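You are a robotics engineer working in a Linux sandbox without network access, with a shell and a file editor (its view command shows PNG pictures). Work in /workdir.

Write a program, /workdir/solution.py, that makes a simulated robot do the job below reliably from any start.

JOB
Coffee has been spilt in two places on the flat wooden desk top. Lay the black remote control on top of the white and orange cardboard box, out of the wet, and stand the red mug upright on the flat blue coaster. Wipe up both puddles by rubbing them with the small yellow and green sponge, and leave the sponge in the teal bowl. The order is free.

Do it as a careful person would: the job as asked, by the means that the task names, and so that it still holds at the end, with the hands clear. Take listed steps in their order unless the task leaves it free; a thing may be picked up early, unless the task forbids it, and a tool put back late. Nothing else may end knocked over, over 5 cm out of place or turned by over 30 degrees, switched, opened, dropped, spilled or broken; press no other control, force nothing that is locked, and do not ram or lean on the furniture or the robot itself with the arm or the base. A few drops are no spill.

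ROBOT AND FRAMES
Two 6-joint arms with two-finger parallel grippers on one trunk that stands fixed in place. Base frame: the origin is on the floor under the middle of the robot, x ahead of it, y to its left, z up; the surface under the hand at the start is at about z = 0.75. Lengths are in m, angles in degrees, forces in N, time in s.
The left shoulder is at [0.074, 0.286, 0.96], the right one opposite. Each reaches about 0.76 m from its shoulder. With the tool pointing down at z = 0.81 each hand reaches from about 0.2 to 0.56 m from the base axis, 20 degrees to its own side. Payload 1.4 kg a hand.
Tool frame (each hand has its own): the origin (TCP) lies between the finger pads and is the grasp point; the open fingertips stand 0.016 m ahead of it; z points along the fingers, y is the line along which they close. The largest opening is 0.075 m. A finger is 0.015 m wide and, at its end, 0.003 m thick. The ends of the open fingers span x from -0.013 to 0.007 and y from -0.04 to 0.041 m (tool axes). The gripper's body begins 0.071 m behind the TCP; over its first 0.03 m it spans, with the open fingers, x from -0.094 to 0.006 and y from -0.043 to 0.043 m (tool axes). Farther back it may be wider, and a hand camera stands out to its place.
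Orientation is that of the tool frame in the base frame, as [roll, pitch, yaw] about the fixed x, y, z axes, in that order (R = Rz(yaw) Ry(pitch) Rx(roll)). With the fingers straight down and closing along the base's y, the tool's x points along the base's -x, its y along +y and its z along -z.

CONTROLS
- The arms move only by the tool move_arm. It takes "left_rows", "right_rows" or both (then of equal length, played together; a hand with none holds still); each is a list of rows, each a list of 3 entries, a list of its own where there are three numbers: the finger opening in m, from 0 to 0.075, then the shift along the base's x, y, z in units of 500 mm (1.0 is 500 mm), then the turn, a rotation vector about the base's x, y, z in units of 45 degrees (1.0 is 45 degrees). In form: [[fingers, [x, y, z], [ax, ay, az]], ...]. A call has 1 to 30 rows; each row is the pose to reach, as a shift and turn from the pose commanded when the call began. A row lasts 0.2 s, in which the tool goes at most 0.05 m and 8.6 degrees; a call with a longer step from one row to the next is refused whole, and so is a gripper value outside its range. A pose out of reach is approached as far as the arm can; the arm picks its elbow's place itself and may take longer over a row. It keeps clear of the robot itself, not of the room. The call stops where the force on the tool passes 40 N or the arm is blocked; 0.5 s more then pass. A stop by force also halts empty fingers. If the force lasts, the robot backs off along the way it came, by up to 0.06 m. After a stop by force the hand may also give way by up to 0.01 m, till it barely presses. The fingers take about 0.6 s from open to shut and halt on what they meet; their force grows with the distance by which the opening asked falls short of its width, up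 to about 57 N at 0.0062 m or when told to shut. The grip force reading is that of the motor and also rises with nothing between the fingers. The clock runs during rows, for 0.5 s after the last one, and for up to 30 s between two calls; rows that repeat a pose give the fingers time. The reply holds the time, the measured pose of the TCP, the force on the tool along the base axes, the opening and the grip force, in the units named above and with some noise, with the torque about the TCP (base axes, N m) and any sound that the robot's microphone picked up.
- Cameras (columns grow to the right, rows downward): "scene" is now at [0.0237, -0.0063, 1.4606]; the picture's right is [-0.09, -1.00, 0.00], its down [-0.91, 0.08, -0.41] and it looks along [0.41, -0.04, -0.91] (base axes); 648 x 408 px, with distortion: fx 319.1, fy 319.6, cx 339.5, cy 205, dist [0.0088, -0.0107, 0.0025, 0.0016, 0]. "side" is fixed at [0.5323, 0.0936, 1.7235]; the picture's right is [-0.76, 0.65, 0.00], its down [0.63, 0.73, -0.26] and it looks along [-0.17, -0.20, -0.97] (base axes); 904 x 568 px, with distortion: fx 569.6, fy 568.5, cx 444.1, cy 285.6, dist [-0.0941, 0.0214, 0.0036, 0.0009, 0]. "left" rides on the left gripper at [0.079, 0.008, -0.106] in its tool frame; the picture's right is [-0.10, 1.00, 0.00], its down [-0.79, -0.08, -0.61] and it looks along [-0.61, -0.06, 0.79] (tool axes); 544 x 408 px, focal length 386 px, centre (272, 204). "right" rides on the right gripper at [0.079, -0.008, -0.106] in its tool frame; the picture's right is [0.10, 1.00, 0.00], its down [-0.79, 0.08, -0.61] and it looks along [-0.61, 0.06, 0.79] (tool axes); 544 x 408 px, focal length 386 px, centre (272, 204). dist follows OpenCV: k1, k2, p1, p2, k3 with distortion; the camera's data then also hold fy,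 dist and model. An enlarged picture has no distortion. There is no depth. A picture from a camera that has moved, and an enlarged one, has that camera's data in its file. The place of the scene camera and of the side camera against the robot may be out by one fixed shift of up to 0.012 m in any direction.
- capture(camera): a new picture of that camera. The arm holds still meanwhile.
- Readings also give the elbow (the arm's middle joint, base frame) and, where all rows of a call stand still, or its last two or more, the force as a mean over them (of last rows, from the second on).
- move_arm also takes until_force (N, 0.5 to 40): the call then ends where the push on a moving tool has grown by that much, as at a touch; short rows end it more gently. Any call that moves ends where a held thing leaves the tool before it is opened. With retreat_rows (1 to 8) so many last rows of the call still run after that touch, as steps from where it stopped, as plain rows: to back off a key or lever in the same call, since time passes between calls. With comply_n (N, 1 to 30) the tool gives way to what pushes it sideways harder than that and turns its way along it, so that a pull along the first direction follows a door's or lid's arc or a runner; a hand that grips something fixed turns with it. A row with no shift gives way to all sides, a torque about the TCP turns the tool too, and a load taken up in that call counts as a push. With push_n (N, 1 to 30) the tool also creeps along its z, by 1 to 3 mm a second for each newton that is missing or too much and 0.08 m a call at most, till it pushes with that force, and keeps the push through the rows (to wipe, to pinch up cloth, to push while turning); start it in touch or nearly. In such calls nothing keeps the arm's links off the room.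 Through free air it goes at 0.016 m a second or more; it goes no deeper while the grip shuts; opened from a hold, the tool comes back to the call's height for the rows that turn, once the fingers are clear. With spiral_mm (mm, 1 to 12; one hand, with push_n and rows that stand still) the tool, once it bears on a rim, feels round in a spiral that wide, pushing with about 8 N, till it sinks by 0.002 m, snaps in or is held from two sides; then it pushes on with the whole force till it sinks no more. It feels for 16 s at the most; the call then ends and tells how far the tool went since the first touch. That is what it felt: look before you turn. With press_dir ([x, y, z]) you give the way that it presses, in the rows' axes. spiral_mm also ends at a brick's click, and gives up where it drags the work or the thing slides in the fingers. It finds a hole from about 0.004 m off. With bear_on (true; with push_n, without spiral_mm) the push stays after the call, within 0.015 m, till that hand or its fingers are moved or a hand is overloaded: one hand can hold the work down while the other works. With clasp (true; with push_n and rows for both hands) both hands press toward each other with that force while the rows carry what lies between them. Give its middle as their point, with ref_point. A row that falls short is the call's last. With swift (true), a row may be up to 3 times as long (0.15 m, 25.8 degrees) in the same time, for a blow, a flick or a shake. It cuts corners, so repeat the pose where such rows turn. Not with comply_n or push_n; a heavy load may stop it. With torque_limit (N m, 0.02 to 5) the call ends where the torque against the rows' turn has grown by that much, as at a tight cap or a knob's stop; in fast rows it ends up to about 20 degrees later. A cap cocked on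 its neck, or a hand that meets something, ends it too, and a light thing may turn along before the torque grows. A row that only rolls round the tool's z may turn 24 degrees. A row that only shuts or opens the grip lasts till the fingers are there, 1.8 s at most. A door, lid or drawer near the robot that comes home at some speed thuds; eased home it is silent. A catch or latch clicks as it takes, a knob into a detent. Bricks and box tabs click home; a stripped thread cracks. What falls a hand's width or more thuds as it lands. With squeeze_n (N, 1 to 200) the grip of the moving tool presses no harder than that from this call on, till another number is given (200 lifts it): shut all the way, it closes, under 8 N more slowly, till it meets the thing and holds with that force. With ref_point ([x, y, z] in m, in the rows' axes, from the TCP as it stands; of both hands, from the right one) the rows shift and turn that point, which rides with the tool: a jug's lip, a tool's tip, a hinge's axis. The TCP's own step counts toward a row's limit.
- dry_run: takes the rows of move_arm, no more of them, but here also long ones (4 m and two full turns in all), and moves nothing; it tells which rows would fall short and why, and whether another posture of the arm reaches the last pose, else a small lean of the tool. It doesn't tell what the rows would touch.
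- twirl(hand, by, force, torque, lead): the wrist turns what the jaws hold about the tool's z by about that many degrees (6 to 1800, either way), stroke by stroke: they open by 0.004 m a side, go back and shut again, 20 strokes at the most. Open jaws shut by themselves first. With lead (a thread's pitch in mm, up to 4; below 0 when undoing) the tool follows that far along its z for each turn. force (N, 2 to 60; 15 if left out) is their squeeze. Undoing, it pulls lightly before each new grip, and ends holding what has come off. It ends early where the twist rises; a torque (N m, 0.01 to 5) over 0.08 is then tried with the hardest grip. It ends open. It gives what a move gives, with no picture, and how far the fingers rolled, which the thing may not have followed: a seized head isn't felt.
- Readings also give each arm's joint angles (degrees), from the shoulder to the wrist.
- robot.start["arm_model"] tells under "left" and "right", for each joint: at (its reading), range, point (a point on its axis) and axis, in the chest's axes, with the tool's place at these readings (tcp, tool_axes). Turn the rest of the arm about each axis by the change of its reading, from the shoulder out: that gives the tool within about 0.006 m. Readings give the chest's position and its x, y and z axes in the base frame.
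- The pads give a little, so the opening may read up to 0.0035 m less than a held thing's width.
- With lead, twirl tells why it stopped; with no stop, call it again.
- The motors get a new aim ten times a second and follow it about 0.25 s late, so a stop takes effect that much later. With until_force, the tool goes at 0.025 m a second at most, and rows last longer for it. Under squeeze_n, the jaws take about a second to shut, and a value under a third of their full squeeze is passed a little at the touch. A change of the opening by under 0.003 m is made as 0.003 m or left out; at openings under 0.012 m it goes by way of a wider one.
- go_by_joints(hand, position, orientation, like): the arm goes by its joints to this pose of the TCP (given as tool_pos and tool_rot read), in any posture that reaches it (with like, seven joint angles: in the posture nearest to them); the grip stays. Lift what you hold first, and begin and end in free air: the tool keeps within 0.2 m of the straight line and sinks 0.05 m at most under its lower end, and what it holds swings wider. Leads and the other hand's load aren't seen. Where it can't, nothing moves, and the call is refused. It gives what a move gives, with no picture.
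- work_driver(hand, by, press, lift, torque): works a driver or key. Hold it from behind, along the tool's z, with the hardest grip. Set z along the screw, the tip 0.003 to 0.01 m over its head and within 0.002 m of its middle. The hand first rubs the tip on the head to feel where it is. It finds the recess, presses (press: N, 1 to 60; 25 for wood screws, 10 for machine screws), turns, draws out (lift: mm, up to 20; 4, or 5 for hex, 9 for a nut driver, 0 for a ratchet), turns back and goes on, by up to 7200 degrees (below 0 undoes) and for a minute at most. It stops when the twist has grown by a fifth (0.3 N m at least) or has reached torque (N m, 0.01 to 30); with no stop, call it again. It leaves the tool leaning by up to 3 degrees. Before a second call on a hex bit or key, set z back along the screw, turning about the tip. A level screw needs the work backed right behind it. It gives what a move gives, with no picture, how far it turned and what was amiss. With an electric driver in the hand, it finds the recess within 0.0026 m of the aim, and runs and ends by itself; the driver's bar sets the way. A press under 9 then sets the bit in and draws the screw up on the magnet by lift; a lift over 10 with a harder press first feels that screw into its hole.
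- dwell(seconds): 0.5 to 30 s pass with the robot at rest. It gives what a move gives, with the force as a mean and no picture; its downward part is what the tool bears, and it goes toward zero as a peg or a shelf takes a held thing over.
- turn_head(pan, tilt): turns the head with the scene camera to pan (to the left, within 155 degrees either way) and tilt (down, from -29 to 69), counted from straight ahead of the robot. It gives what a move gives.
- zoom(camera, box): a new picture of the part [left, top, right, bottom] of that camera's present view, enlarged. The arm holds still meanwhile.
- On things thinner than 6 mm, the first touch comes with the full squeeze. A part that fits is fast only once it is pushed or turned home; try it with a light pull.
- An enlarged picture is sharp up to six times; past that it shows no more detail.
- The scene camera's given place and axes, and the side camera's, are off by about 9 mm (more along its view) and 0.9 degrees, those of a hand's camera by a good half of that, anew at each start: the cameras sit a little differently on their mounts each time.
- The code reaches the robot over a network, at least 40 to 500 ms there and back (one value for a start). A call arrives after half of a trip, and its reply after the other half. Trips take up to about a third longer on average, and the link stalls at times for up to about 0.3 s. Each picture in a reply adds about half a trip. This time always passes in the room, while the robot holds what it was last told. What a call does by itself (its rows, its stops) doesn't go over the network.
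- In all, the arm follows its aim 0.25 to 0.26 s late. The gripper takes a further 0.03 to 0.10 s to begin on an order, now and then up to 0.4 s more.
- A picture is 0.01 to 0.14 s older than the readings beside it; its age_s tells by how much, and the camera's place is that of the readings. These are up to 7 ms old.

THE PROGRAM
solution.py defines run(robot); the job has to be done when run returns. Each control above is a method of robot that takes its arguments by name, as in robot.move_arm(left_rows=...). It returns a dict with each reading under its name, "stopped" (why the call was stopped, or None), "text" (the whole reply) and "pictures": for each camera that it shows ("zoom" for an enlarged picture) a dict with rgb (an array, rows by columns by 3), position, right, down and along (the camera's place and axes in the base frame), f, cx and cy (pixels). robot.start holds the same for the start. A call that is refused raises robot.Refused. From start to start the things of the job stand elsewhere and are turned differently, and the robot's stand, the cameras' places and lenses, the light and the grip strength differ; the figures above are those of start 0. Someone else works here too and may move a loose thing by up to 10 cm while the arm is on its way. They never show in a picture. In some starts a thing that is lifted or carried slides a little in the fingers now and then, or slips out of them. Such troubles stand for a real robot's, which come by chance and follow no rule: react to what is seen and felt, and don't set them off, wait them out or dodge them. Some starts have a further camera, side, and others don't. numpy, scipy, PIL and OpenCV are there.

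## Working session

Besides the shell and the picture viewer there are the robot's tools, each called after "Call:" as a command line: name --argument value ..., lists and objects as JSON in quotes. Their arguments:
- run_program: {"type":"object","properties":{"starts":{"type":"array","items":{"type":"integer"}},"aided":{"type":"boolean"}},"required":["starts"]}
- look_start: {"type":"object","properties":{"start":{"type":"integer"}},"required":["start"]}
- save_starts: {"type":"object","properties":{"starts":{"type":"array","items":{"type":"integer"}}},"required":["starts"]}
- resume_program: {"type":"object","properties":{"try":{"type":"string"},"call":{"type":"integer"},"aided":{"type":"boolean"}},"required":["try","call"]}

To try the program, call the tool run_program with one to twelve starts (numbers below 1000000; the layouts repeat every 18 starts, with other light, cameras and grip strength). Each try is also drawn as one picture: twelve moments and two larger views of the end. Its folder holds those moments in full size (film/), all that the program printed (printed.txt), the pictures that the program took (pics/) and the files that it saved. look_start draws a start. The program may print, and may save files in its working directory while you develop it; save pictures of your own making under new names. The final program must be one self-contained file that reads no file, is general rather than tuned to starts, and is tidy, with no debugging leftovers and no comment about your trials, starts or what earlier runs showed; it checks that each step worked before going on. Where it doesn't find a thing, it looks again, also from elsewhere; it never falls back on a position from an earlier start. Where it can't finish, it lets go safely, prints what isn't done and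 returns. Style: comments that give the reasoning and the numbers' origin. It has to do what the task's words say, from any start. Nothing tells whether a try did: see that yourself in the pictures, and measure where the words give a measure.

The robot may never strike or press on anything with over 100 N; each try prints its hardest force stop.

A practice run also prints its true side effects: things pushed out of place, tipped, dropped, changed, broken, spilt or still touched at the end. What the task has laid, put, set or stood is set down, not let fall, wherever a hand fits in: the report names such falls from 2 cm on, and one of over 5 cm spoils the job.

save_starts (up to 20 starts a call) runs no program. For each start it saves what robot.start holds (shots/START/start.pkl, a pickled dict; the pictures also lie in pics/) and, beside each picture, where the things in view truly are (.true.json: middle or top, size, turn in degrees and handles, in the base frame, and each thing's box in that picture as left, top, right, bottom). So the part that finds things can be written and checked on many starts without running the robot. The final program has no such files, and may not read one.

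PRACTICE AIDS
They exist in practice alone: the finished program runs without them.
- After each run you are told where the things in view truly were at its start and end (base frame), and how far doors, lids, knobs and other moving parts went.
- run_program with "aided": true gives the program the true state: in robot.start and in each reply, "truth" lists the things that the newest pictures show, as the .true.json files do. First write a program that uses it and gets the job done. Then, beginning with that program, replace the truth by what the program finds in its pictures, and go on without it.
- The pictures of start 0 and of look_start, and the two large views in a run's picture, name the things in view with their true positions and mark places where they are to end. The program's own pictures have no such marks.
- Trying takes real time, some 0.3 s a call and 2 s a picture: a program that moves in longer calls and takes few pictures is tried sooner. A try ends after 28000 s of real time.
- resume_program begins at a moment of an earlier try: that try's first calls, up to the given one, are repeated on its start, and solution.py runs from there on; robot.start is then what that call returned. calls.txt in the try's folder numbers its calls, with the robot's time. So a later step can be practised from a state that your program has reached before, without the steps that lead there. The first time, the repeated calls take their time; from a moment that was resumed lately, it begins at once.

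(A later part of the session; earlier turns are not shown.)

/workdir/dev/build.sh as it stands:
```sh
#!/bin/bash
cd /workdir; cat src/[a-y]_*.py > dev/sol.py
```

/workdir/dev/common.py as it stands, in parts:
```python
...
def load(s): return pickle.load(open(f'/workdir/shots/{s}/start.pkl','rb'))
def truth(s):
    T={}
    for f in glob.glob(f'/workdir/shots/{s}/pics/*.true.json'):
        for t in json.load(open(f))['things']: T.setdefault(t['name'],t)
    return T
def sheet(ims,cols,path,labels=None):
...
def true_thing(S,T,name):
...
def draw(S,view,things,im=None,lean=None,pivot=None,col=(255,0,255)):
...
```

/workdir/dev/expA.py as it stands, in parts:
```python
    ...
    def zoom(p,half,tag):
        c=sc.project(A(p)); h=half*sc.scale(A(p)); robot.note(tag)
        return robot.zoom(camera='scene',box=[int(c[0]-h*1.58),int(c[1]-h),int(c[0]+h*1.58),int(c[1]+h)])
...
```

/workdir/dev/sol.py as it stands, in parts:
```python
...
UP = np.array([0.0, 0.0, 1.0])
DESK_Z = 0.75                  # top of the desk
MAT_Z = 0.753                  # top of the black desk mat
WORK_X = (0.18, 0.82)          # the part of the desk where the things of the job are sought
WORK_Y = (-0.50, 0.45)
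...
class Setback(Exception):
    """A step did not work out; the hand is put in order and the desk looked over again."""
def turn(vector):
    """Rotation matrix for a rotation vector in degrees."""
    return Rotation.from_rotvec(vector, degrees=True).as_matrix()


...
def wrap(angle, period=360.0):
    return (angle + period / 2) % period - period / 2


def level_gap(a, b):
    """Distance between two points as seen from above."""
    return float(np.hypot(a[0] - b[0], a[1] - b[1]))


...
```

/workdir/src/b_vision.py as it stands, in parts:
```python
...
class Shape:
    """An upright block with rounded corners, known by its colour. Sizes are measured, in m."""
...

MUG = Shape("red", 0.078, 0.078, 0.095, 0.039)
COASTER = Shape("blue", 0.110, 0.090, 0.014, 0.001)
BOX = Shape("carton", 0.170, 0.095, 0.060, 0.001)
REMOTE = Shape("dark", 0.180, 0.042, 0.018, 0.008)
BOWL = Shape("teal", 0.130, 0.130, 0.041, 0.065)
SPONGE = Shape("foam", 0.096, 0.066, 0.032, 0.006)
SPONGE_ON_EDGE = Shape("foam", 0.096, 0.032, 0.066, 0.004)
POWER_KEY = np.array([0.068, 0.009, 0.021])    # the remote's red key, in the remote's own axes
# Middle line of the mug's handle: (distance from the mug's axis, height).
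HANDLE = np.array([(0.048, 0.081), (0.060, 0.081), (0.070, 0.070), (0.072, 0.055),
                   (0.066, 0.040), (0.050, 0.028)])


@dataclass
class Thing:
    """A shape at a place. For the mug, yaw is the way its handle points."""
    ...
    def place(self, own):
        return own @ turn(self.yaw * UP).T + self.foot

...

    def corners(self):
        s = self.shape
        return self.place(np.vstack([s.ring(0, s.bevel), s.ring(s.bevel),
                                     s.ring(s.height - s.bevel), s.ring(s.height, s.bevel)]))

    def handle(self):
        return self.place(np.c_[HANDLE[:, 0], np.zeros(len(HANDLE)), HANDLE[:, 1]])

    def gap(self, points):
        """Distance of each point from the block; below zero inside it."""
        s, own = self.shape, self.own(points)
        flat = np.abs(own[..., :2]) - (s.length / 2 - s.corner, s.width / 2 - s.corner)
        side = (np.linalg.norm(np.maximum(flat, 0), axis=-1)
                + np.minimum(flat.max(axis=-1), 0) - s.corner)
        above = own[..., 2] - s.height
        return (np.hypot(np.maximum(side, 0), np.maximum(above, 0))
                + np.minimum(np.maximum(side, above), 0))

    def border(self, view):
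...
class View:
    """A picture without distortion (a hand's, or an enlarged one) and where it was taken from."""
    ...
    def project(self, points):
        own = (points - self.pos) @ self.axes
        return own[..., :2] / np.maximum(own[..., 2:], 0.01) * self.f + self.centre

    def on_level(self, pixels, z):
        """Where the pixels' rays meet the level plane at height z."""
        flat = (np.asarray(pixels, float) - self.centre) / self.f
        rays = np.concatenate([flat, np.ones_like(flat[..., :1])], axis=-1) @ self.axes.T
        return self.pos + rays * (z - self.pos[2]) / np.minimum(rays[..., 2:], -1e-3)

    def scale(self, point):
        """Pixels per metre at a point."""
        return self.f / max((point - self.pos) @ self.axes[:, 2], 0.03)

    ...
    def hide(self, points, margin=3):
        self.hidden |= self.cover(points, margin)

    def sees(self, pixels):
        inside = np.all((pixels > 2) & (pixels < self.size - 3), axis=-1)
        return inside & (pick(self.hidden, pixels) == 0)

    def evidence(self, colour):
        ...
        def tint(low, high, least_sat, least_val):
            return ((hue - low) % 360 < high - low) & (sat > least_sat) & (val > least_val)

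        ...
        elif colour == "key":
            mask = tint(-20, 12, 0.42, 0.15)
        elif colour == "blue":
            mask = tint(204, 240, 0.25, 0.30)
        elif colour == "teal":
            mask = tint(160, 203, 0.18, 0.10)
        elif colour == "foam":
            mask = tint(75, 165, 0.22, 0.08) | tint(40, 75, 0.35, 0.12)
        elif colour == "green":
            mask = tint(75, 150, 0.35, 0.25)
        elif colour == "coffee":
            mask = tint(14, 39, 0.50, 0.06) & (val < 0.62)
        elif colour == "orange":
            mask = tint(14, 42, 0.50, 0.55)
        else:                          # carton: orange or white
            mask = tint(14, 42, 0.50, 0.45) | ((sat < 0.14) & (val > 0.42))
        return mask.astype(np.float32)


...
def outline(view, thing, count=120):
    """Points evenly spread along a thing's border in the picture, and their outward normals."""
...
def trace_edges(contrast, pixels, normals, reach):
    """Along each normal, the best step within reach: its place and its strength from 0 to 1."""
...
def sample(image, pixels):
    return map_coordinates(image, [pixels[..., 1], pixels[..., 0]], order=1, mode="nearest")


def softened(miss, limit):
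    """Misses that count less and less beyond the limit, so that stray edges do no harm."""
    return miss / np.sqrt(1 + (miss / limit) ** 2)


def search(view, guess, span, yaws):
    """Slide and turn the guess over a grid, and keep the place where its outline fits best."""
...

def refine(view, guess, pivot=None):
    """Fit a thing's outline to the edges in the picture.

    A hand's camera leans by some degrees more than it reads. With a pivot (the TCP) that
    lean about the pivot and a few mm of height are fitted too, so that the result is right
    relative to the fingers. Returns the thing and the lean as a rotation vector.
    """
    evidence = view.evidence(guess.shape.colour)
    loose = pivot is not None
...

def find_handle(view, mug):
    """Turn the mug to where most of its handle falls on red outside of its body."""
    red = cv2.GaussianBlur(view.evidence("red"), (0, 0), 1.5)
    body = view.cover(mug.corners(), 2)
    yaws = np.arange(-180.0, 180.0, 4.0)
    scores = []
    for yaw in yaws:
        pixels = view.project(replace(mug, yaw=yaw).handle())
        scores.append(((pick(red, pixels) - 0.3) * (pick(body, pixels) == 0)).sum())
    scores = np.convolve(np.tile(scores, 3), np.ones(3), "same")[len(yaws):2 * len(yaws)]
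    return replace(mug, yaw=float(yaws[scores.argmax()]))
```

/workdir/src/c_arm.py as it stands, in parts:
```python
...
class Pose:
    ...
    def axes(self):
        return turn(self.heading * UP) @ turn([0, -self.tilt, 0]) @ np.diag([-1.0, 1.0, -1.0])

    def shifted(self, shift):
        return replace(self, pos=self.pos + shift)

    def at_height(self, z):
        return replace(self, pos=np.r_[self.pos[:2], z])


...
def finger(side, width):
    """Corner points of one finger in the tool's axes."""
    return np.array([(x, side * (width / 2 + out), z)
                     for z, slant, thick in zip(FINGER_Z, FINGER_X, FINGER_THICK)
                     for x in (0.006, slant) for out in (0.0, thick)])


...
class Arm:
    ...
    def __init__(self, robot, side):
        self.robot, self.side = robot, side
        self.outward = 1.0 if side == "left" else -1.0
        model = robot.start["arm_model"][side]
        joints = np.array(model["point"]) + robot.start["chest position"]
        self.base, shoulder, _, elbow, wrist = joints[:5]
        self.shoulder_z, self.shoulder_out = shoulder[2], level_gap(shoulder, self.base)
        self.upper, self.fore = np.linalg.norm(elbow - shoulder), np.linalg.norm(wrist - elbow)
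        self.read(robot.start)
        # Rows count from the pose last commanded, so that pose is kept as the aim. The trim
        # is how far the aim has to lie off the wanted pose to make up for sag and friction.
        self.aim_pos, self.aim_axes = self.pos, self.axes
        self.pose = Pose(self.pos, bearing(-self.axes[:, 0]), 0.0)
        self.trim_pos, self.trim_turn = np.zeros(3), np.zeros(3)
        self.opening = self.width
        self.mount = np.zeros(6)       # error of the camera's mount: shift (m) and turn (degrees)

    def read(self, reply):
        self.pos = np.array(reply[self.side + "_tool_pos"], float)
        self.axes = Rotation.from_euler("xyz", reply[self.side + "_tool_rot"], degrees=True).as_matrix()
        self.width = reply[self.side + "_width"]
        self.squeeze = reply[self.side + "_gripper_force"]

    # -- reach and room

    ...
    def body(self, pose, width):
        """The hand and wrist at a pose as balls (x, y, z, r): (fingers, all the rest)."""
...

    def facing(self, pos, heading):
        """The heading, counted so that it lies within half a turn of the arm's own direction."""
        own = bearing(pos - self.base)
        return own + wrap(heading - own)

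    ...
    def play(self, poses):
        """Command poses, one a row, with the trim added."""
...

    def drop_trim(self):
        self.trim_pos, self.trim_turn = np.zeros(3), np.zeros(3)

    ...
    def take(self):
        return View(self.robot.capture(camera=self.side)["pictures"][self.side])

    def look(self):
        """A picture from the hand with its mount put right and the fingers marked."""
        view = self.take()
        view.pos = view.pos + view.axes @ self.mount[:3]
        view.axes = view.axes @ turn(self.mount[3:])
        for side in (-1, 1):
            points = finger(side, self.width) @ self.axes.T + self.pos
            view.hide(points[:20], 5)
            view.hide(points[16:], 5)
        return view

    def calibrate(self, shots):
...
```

```bash
cd /workdir; python3 - <<'E'
s=open('src/b_vision.py').read()
a=s.index('MUG = Shape('); b=s.index('POWER_KEY')
s=s[:a]+'''MUG = Shape("red", 0.078, 0.078, 0.095, 0.039)
COASTER = Shape("blue", 0.110, 0.090, 0.014, 0.001, 0.001)
BOX = Shape("carton", 0.170, 0.095, 0.060, 0.001)
REMOTE = Shape("dark", 0.180, 0.040, 0.018, 0.007, 0.004)
BOWL = Shape("teal", 0.132, 0.132, 0.041, 0.066)
SPONGE = Shape("foam", 0.094, 0.064, 0.032, 0.006, 0.002)
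SPONGE_ON_EDGE = Shape("foam", 0.094, 0.032, 0.064, 0.004, 0.002)
WALLET = Shape("leather", 0.105, 0.080, 0.014, 0.006, 0.002)
'''+s[b:]
s=s.replace('''        elif colour == "green":
            mask = tint(75, 150, 0.35, 0.25)
''','''        elif colour == "leather":
            mask = tint(-20, 15, 0.28, 0.06) & (sat < 0.66) & (val < 0.6)
''')
a=s.index('def refine('); b=s.index('def find_handle')
s=s[:a]+'''def refine(view, guess, slack=0.05, rise=0.0, lean=0.0, pivot=None):
    """Fit a thing's outline to the edges in the picture.

    slack and rise (m) say how unsure the guess's place and height are. A hand's camera
    leans by some degrees more than it reads; with lean (degrees) and a pivot (the TCP) that
    is fitted too, so that the result is right relative to the fingers. Returns the thing
    and the lean as a rotation vector.
    """
    evidence = view.evidence(guess.shape.colour)
    spread = np.array([slack, slack, rise, 0.0 if guess.shape.is_round else 20.0, lean, lean])
    pivot = guess.foot if pivot is None else pivot

    def contrast(spots, normals):
        return sample(evidence, spots - 2 * normals) - sample(evidence, spots + 2 * normals)

    def posed(state):
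        change = state * spread
        thing = replace(guess, foot=guess.foot + change[:3], yaw=guess.yaw + change[3])
        return thing, np.r_[change[4:], 0.0]

    def shown(points, tip):
        return view.project((points - pivot) @ turn(tip) + pivot)

    state = np.zeros(6)
    wide = max(0.007 * view.scale(guess.foot), 5.0)
    for reach in (wide, wide, wide * 0.6, 5.0, 4.0):
        thing, tip = posed(state)
        points, normals = outline(view, thing)
        own = thing.own(points)
        edges, strength = trace_edges(contrast, shown(points, tip), normals, reach)
        weight = strength * view.sees(edges) * (strength > 0.3)

        def misses(state):
            thing, tip = posed(state)
            return ((shown(thing.place(own), tip) - edges) * normals).sum(axis=1)

        # Neighbouring edge points err together, so each counts as if it were 3 px uncertain.
        state = least_squares(
            lambda s: np.r_[weight * softened(misses(s), reach / 2) / 3, s], state).x
    thing, tip = posed(state)
    borne_out = (weight > 0) & (np.abs(misses(state)) < max(2.0, wide / 4))
    visible = view.sees(shown(thing.place(own), tip))
    thing.support = borne_out.sum() / max(visible.sum(), len(own) / 3)
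    return thing, tip


def blobs(view, mask, z, least_area, most_area=1.0):
    """Patches of a mask over the work area, largest first, each as its points at height z."""
    mask = (mask > 0.5).astype(np.uint8) & (1 - view.hidden)
    mask = cv2.morphologyEx(mask, cv2.MORPH_OPEN, np.ones((3, 3), np.uint8))
    count, labels, stats, middles = cv2.connectedComponentsWithStats(mask)
    found = []
    for k in np.argsort(-stats[1:, cv2.CC_STAT_AREA]) + 1:
        middle = view.on_level(middles[k], z)
        area = stats[k, cv2.CC_STAT_AREA] / view.scale(middle) ** 2
        if (least_area <= area <= most_area and WORK_X[0] < middle[0] < WORK_X[1]
                and WORK_Y[0] < middle[1] < WORK_Y[1]):
            found.append(view.on_level(np.argwhere(labels == k)[:, ::-1], z))
    return found


def seek(view, guess, span, twist=90.0):
    """The best fit within a span (m) and a twist (degrees) of the guess."""
    steps = 0 if guess.shape.is_round else int(twist / 7.5)
    return refine(view, search(view, guess, span, guess.yaw + 7.5 * np.arange(-steps, steps + 1)))[0]


def find(view, shape, z):
    """The best fit of a shape that stands at height z, sought round the patches of its colour."""
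    level = z + shape.height / 2
    if shape is REMOTE:     # by its red key, or as a dark patch of its size, keys down
        seeds = [(patch, 0.08) for patch in blobs(view, view.evidence("key"), level, 3e-5, 3e-4)[:4]]
        seeds += [(patch, 0.03) for patch in blobs(view, view.val < 0.25, level, 4e-3, 1.1e-2)[:2]]
    elif shape is BOX:      # white is everywhere, so by its orange end
        seeds = [(patch, 0.07) for patch in blobs(view, view.evidence("orange"), level, 5e-4)[:3]]
    else:
        seeds = [(patch, 0.04) for patch in blobs(view, view.evidence(shape.colour), level, 3e-4)[:3]]
    fits = [seek(view, Thing(shape, np.r_[patch.mean(axis=0)[:2], z]), span) for patch, span in seeds]
    return max(fits, key=lambda thing: thing.support, default=Thing(shape, np.zeros(3)))


def at_level(view, thing, z):
    """The thing fitted anew as standing at another height along the same line of sight."""
    half = thing.shape.height / 2
    foot = view.on_level(view.project(thing.foot + half * UP), z + half) - half * UP
    return seek(view, replace(thing, foot=foot), 0.012, 0.0)


'''+s[b:]
s=s.replace('''    def corners(self):''','''    def shifted(self, shift):
        return replace(self, foot=self.foot + shift)

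    def corners(self):''')
s=s.replace('''    def gap(self, points):
        """Distance of each point from the block; below zero inside it."""
''','''    def balls(self):
        """Its surface as balls (x, y, z, r), close enough together to keep it off other things."""
        s = self.shape
        line = s.ring(0)
        ends = np.cumsum(np.linalg.norm(line - np.roll(line, 1, axis=0), axis=1))
        marks = np.arange(0, ends[-1], 0.015)
        ring = np.stack([np.interp(marks, ends, line[:, k], period=ends[-1]) for k in range(3)], axis=1)
        points = self.place(np.vstack([ring + z * UP for z in np.linspace(0, s.height, 3)]))
        balls = np.c_[points, np.zeros(len(points))]
        return np.vstack([balls, np.c_[self.handle(), np.full(len(HANDLE), HANDLE_RADIUS)]]) if s is MUG else balls

    def covers(self, point, margin=0.0):
        """Whether a point lies over the thing, at least a margin within its outline."""
        s, own = self.shape, np.abs(self.own(point))
        if s.is_round:
            return np.hypot(own[0], own[1]) < s.corner - margin
        return own[0] < s.length / 2 - margin and own[1] < s.width / 2 - margin

    def handle_gap(self, points):
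        return np.linalg.norm(points[:, None] - self.handle(), axis=2).min(axis=1) - HANDLE_RADIUS

    def gap(self, points):
        """Distance of each point from the thing; below zero inside it."""
''')
s=s.replace('''        return (np.hypot(np.maximum(side, 0), np.maximum(above, 0))
                + np.minimum(np.maximum(side, above), 0))
''','''        gap = np.hypot(np.maximum(side, 0), np.maximum(above, 0)) + np.minimum(np.maximum(side, above), 0)
        return np.minimum(gap, self.handle_gap(points)) if s is MUG else gap
''')
s=s.replace('''                   (0.066, 0.040), (0.050, 0.028)])
''','''                   (0.066, 0.040), (0.050, 0.028)])
HANDLE_RADIUS = 0.008
''')
open('src/b_vision.py','w').write(s)

s=open('src/c_arm.py').read()
s=s.replace('''        self.mount = np.zeros(6)       # error of the camera's mount: shift (m) and turn (degrees)
''','''        self.mount = np.zeros(6)       # error of the camera's mount: shift (m) and turn (degrees)
        self.offset = np.zeros(3)      # where this hand finds things, less where the head sees them
        self.load = None
''')
s=s.replace('''        self.squeeze = reply[self.side + "_gripper_force"]
''','''        self.squeeze = reply[self.side + "_gripper_force"]
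        self.elbow = np.array(reply[self.side + "_elbow"], float)
''')
a=s.index("    def facing(self")
s=s[:a]+'''    def hide_in(self, view):
        """Mark the arm where it stands in the way of the head's camera."""
        fingers, rest = self.body(self.pose, self.width)
        cube = np.array(list(itertools.product((-0.85, 0.85), repeat=3)))
        elbow = np.r_[self.elbow, 0.055]
        shoulder = np.r_[self.base[:2], self.shoulder_z, 0.06]
        for part in (fingers[:32], fingers[32:], rest[:-1], [rest[-2], rest[-1]],
                     [rest[-1], elbow], [elbow, shoulder]):
            view.hide(np.vstack([ball[:3] + (ball[3] + 0.008) * cube for ball in part]) - self.offset, 0)

'''+s[a:]
a=s.index("    def drop_trim(self")
s=s[:a]+'''    def sink(self, end, step=0.009):
        """Go down to a pose in short steps, each making up for what the last fell short by.

        All joints keep turning the same way like this, so their friction drags the hand by
        the same amount throughout, and it keeps to its line within about a millimetre.
        """
        start = self.pose
        steps = int((start.pos[2] - end.pos[2]) / step) + 1
        for k in range(1, steps + 1):
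            short = self.pose.pos - self.pos
            if np.linalg.norm(short) > (0.02 if k == 1 else 0.011):
                raise Setback(f"the {self.side} hand has met something on its way down")
            self.trim_pos = self.trim_pos + short * (1, 1, 0.5)
            self.play([end.at_height(start.pos[2] + (end.pos[2] - start.pos[2]) * k / steps)])

    def touch_down(self, lowest, lag=0.004):
        """Go on down until something holds the hand up; the last move must have been downward.

        The force reading is mostly friction, but the arm is a spring of about 0.45 N/mm,
        so a few mm more lag behind the aim tell of a touch of about 2 N.
        """
        free = self.pos[2] - self.aim_pos[2]
        while self.pos[2] - self.aim_pos[2] < free + lag:
            if self.pos[2] < lowest:
                return False
            self.play([self.pose.shifted(-0.004 * UP)])
        return True

    def relax(self, press):
        """Aim at the very place where the hand is, so that it doesn't spring when it lets go."""
        self.drop_trim()
        self.play([replace(self.pose, pos=self.pos - press * UP)])

'''+s[a:]
s=s.replace('''    def look(self):
        """A picture from the hand with its mount put right and the fingers marked."""
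        view = self.take()
        view.pos = view.pos + view.axes @ self.mount[:3]
        view.axes = view.axes @ turn(self.mount[3:])
        for side in (-1, 1):
            points = finger(side, self.width) @ self.axes.T + self.pos
            view.hide(points[:20], 5)
            view.hide(points[16:], 5)
        return view
''','''    def look(self, lean=(0.0, 0.0, 0.0)):
        """A picture from the hand, with the fingers marked and its mount and lean put right."""
        view = self.take()
        view.pos = view.pos + view.axes @ self.mount[:3]
        view.axes = view.axes @ turn(self.mount[3:])
        for side in (-1, 1):
            points = finger(side, self.width) @ self.axes.T + self.pos
            view.hide(points[:20], 5)
            view.hide(points[16:], 5)
        view.pos, view.axes = self.pos + turn(lean) @ (view.pos - self.pos), turn(lean) @ view.axes
        return view
''')
open('src/c_arm.py','w').write(s)
E
cat > src/d_desk.py <<'E'


# ------------------------------------------------------------------------------ the desk

SURE = 0.4                     # a thing counts as found where this much of its outline is borne out


class Desk:
    """The things and the coffee, as the head's camera sees them."""

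    def __init__(self, robot, arms):
        self.robot, self.arms = robot, arms
        self.nearer = 0.0      # how much nearer to the desk the camera is than it reads
        self.things = {}
        self.puddles = []      # each as points on the desk, as it was before any wiping
        self.face(0.0)

    def face(self, pan):
        self.robot.turn_head(pan=pan, tilt=58.0)
        self.whole = View(self.robot.capture(camera="scene")["pictures"]["scene"])

    def picture(self, middle, reach):
        """An enlarged picture of what lies within reach (m) of a point, with the arms marked."""
        half = reach * self.whole.scale(middle) * self.whole.size / self.whole.size[1]
        half = np.minimum(half, self.whole.size / 2)
        centre = np.clip(self.whole.project(middle), half, self.whole.size - half)
        box = [int(round(edge)) for edge in np.r_[centre - half, centre + half]]
        view = View(self.robot.zoom(camera="scene", box=box)["pictures"]["zoom"])
        view.pos = view.pos + self.nearer * self.whole.axes[:, 2]
        for arm in self.arms:
            arm.hide_in(view)
        return view

    def overview(self):
        return self.picture(np.array([0.46, -0.02, DESK_Z]), 0.29)

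    def calibrate(self):
        """The camera's distance is out by up to 2 cm, which the size of box and bowl shows."""
        view = self.overview()
        misses = []
        for shape, z in ((BOX, MAT_Z), (BOWL, DESK_Z)):
            thing = find(view, shape, z)
            if thing.support > SURE:
                sized = refine(view, thing, rise=0.02)[0]
                misses.append((sized.foot[2] - z) / -self.whole.axes[2, 2])
        self.nearer = float(np.clip(np.mean(misses), -0.03, 0.03)) if misses else 0.0

    def sight(self, view, skip=()):
        """All things that a picture shows, by name."""
        box = find(view, BOX, MAT_Z)
        found = {"box": box, "bowl": find(view, BOWL, DESK_Z), "wallet": find(view, WALLET, DESK_Z)}
        for name, shapes, z in (("mug", [MUG], MAT_Z), ("remote", [REMOTE], DESK_Z),
                                ("sponge", [SPONGE, SPONGE_ON_EDGE], DESK_Z)):
            if name in skip:
                continue
            fits = [find(view, shape, z) for shape in shapes]
            if box.support > SURE:
                # Nothing can stand inside the box, and what stands on it looks a tenth larger.
                raised = [at_level(view, fit, box.top) for fit in fits if fit.support > 0]
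                fits = ([fit for fit in fits if not box.covers(fit.foot)]
                        + [fit for fit in raised if box.covers(fit.foot)])
            found[name] = max(fits, key=lambda thing: thing.support, default=Thing(shapes[0], np.zeros(3)))
        found = {name: thing for name, thing in found.items() if thing.support > SURE}
        if "mug" in found:
            found["mug"] = find_handle(view, found["mug"])
        for name in ("box", "mug"):
            if name in found:
                view.hide(found[name].corners())
        coaster = find(view, COASTER, MAT_Z)
        if coaster.support > SURE:
            found["coaster"] = coaster
            if "mug" in found and found["mug"].foot[2] < coaster.top:
                mug = found["mug"]
                half = MUG.height / 2
                foot = view.on_level(view.project(mug.foot + half * UP), coaster.top + half) - half * UP
                if coaster.covers(foot):
                    found["mug"] = replace(mug, foot=foot)
        return found

    def survey(self):
        held = [arm.load.name for arm in self.arms if arm.load]
        self.things = self.sight(self.overview(), held)

    def check(self, name, view):
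        """Look whether a thing is still where it was, and follow it if it was moved."""
        was = self.things[name]
        fit = refine(view, was)[0]
        return fit.support > SURE and level_gap(fit.foot, was.foot) < 0.006

    def wet(self, view, colour, least_area):
        """Patches of coffee on the open desk, each as points."""
        for thing in self.things.values():
            view.hide(thing.balls()[:, :3], 4)
        return blobs(view, view.evidence(colour), DESK_Z, least_area)
E
bash dev/build.sh; cd dev; cat > t6.py <<'E'
from common import *; import sol as S, time, types
names=('mug','coaster','box','remote','bowl','sponge')
ims=[]
for s in (0,9,14):
    L=pickle.load(open(f'/workdir/runs/005_start{s}/log.pkl','rb'))
    pic=[L[i+1][2]['pictures']['zoom'] for i in range(len(L)) if L[i][0]=='note'][0]
    D=S.Desk.__new__(S.Desk); D.arms=[]; D.nearer=0; D.whole=S.View([l for l in L if l[0]=='capture' and 'scene' in l[2]['pictures']][0][2]['pictures']['scene'])
    D.robot=types.SimpleNamespace(zoom=lambda **k:{'pictures':{'zoom':pic}})
    t=time.time(); D.calibrate(); print('nearer',D.nearer,time.time()-t); D.survey(); print(time.time()-t)
    T=truth(s)
    for n,f in D.things.items():
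        if n in names: tt=true_thing(S,T,n); print('  ',n,((f.foot-tt.foot)*1000).round(1),round(S.wrap(f.yaw-tt.yaw,360 if n=='mug' else 180),1),round(f.support,2))
        else: print('  ',n,f)
    v=D.overview(); im=draw(S,v,D.things.values()); W=D.wet(v,'coffee',3e-4); print([(len(w),w.mean(0)) for w in W])
    for w in W:
        for q in v.project(w)[::7]: im[int(q[1]),int(q[0])]=(0,255,255)
    ims.append(im)
sheet(ims,3,'a.png')
E
python3 t6.py
```

```text
nearer -0.019206930037674482 0.508028507232666
2.3092668056488037
   box [-11.4  14.9   0. ] 0.0 0.91
   bowl [-14.   15.6   0. ] -13.0 0.82
   wallet Thing(shape=Shape(colour='leather', length=0.105, width=0.08, height=0.014, corner=0.006, bevel=0.002), foot=array([ 0.6465, -0.1191,  0.75  ]), yaw=np.float64(54.0603760791763), support=np.float64(0.65))
   mug [-13.9  11.5   0. ] -1.0 0.68
   remote [-11.4  14.1   0. ] 0.5 0.99
   sponge [-12.2  14.2   0. ] 0.3 1.0
   coaster [-9.9 14.5  0. ] -1.0 0.99
[(2392, array([ 0.3168, -0.086 ,  0.75  ])), (1716, array([ 0.5177, -0.1468,  0.75  ]))]
nearer -0.0013066529268722215 0.35524439811706543
2.222238540649414
   box [-15.    3.6   0. ] -0.5 0.86
   bowl [-14.8   1.6   0. ] 82.0 0.88
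   wallet Thing(shape=Shape(colour='leather', length=0.105, width=0.08, height=0.014, corner=0.006, bevel=0.002), foot=array([ 0.697 , -0.0331,  0.75  ]), yaw=np.float64(53.729638606420636), support=np.float64(0.675))
   mug [-16.9   1.7   0. ] -1.0 0.78
   remote [-13.6   2.4   0. ] 0.0 0.99
   sponge [-14.3   0.2   0. ] -0.5 0.88
   coaster [-13.1   2.6   0. ] 0.8 1.0
[(2983, array([ 0.762 , -0.4754,  0.75  ])), (2376, array([0.3644, 0.0027, 0.75  ])), (1703, array([ 0.5662, -0.0593,  0.75  ])), (400, array([ 0.3767, -0.3935,  0.75  ]))]
nearer -0.013662427946195144 0.5239260196685791
2.4826390743255615
   box [-21.3  -7.7   0. ] 0.5 0.85
   bowl [-17.2  -4.1   0. ] 75.0 0.82
   wallet Thing(shape=Shape(colour='leather', length=0.105, width=0.08, height=0.014, corner=0.006, bevel=0.002), foot=array([ 0.589 , -0.1372,  0.75  ]), yaw=np.float64(55.279876508640385), support=np.float64(0.475))
   mug [-20.9  -7.    0. ] 3.0 0.72
   remote [-20.3  -5.7   0. ] 0.4 0.89
   sponge [-16.   -7.1   0. ] 0.6 0.93
   coaster [-23.3  -7.1   0. ] 0.6 1.0
[(2538, array([ 0.262 , -0.1081,  0.75  ])), (1444, array([ 0.4612, -0.1652,  0.75  ]))]
```

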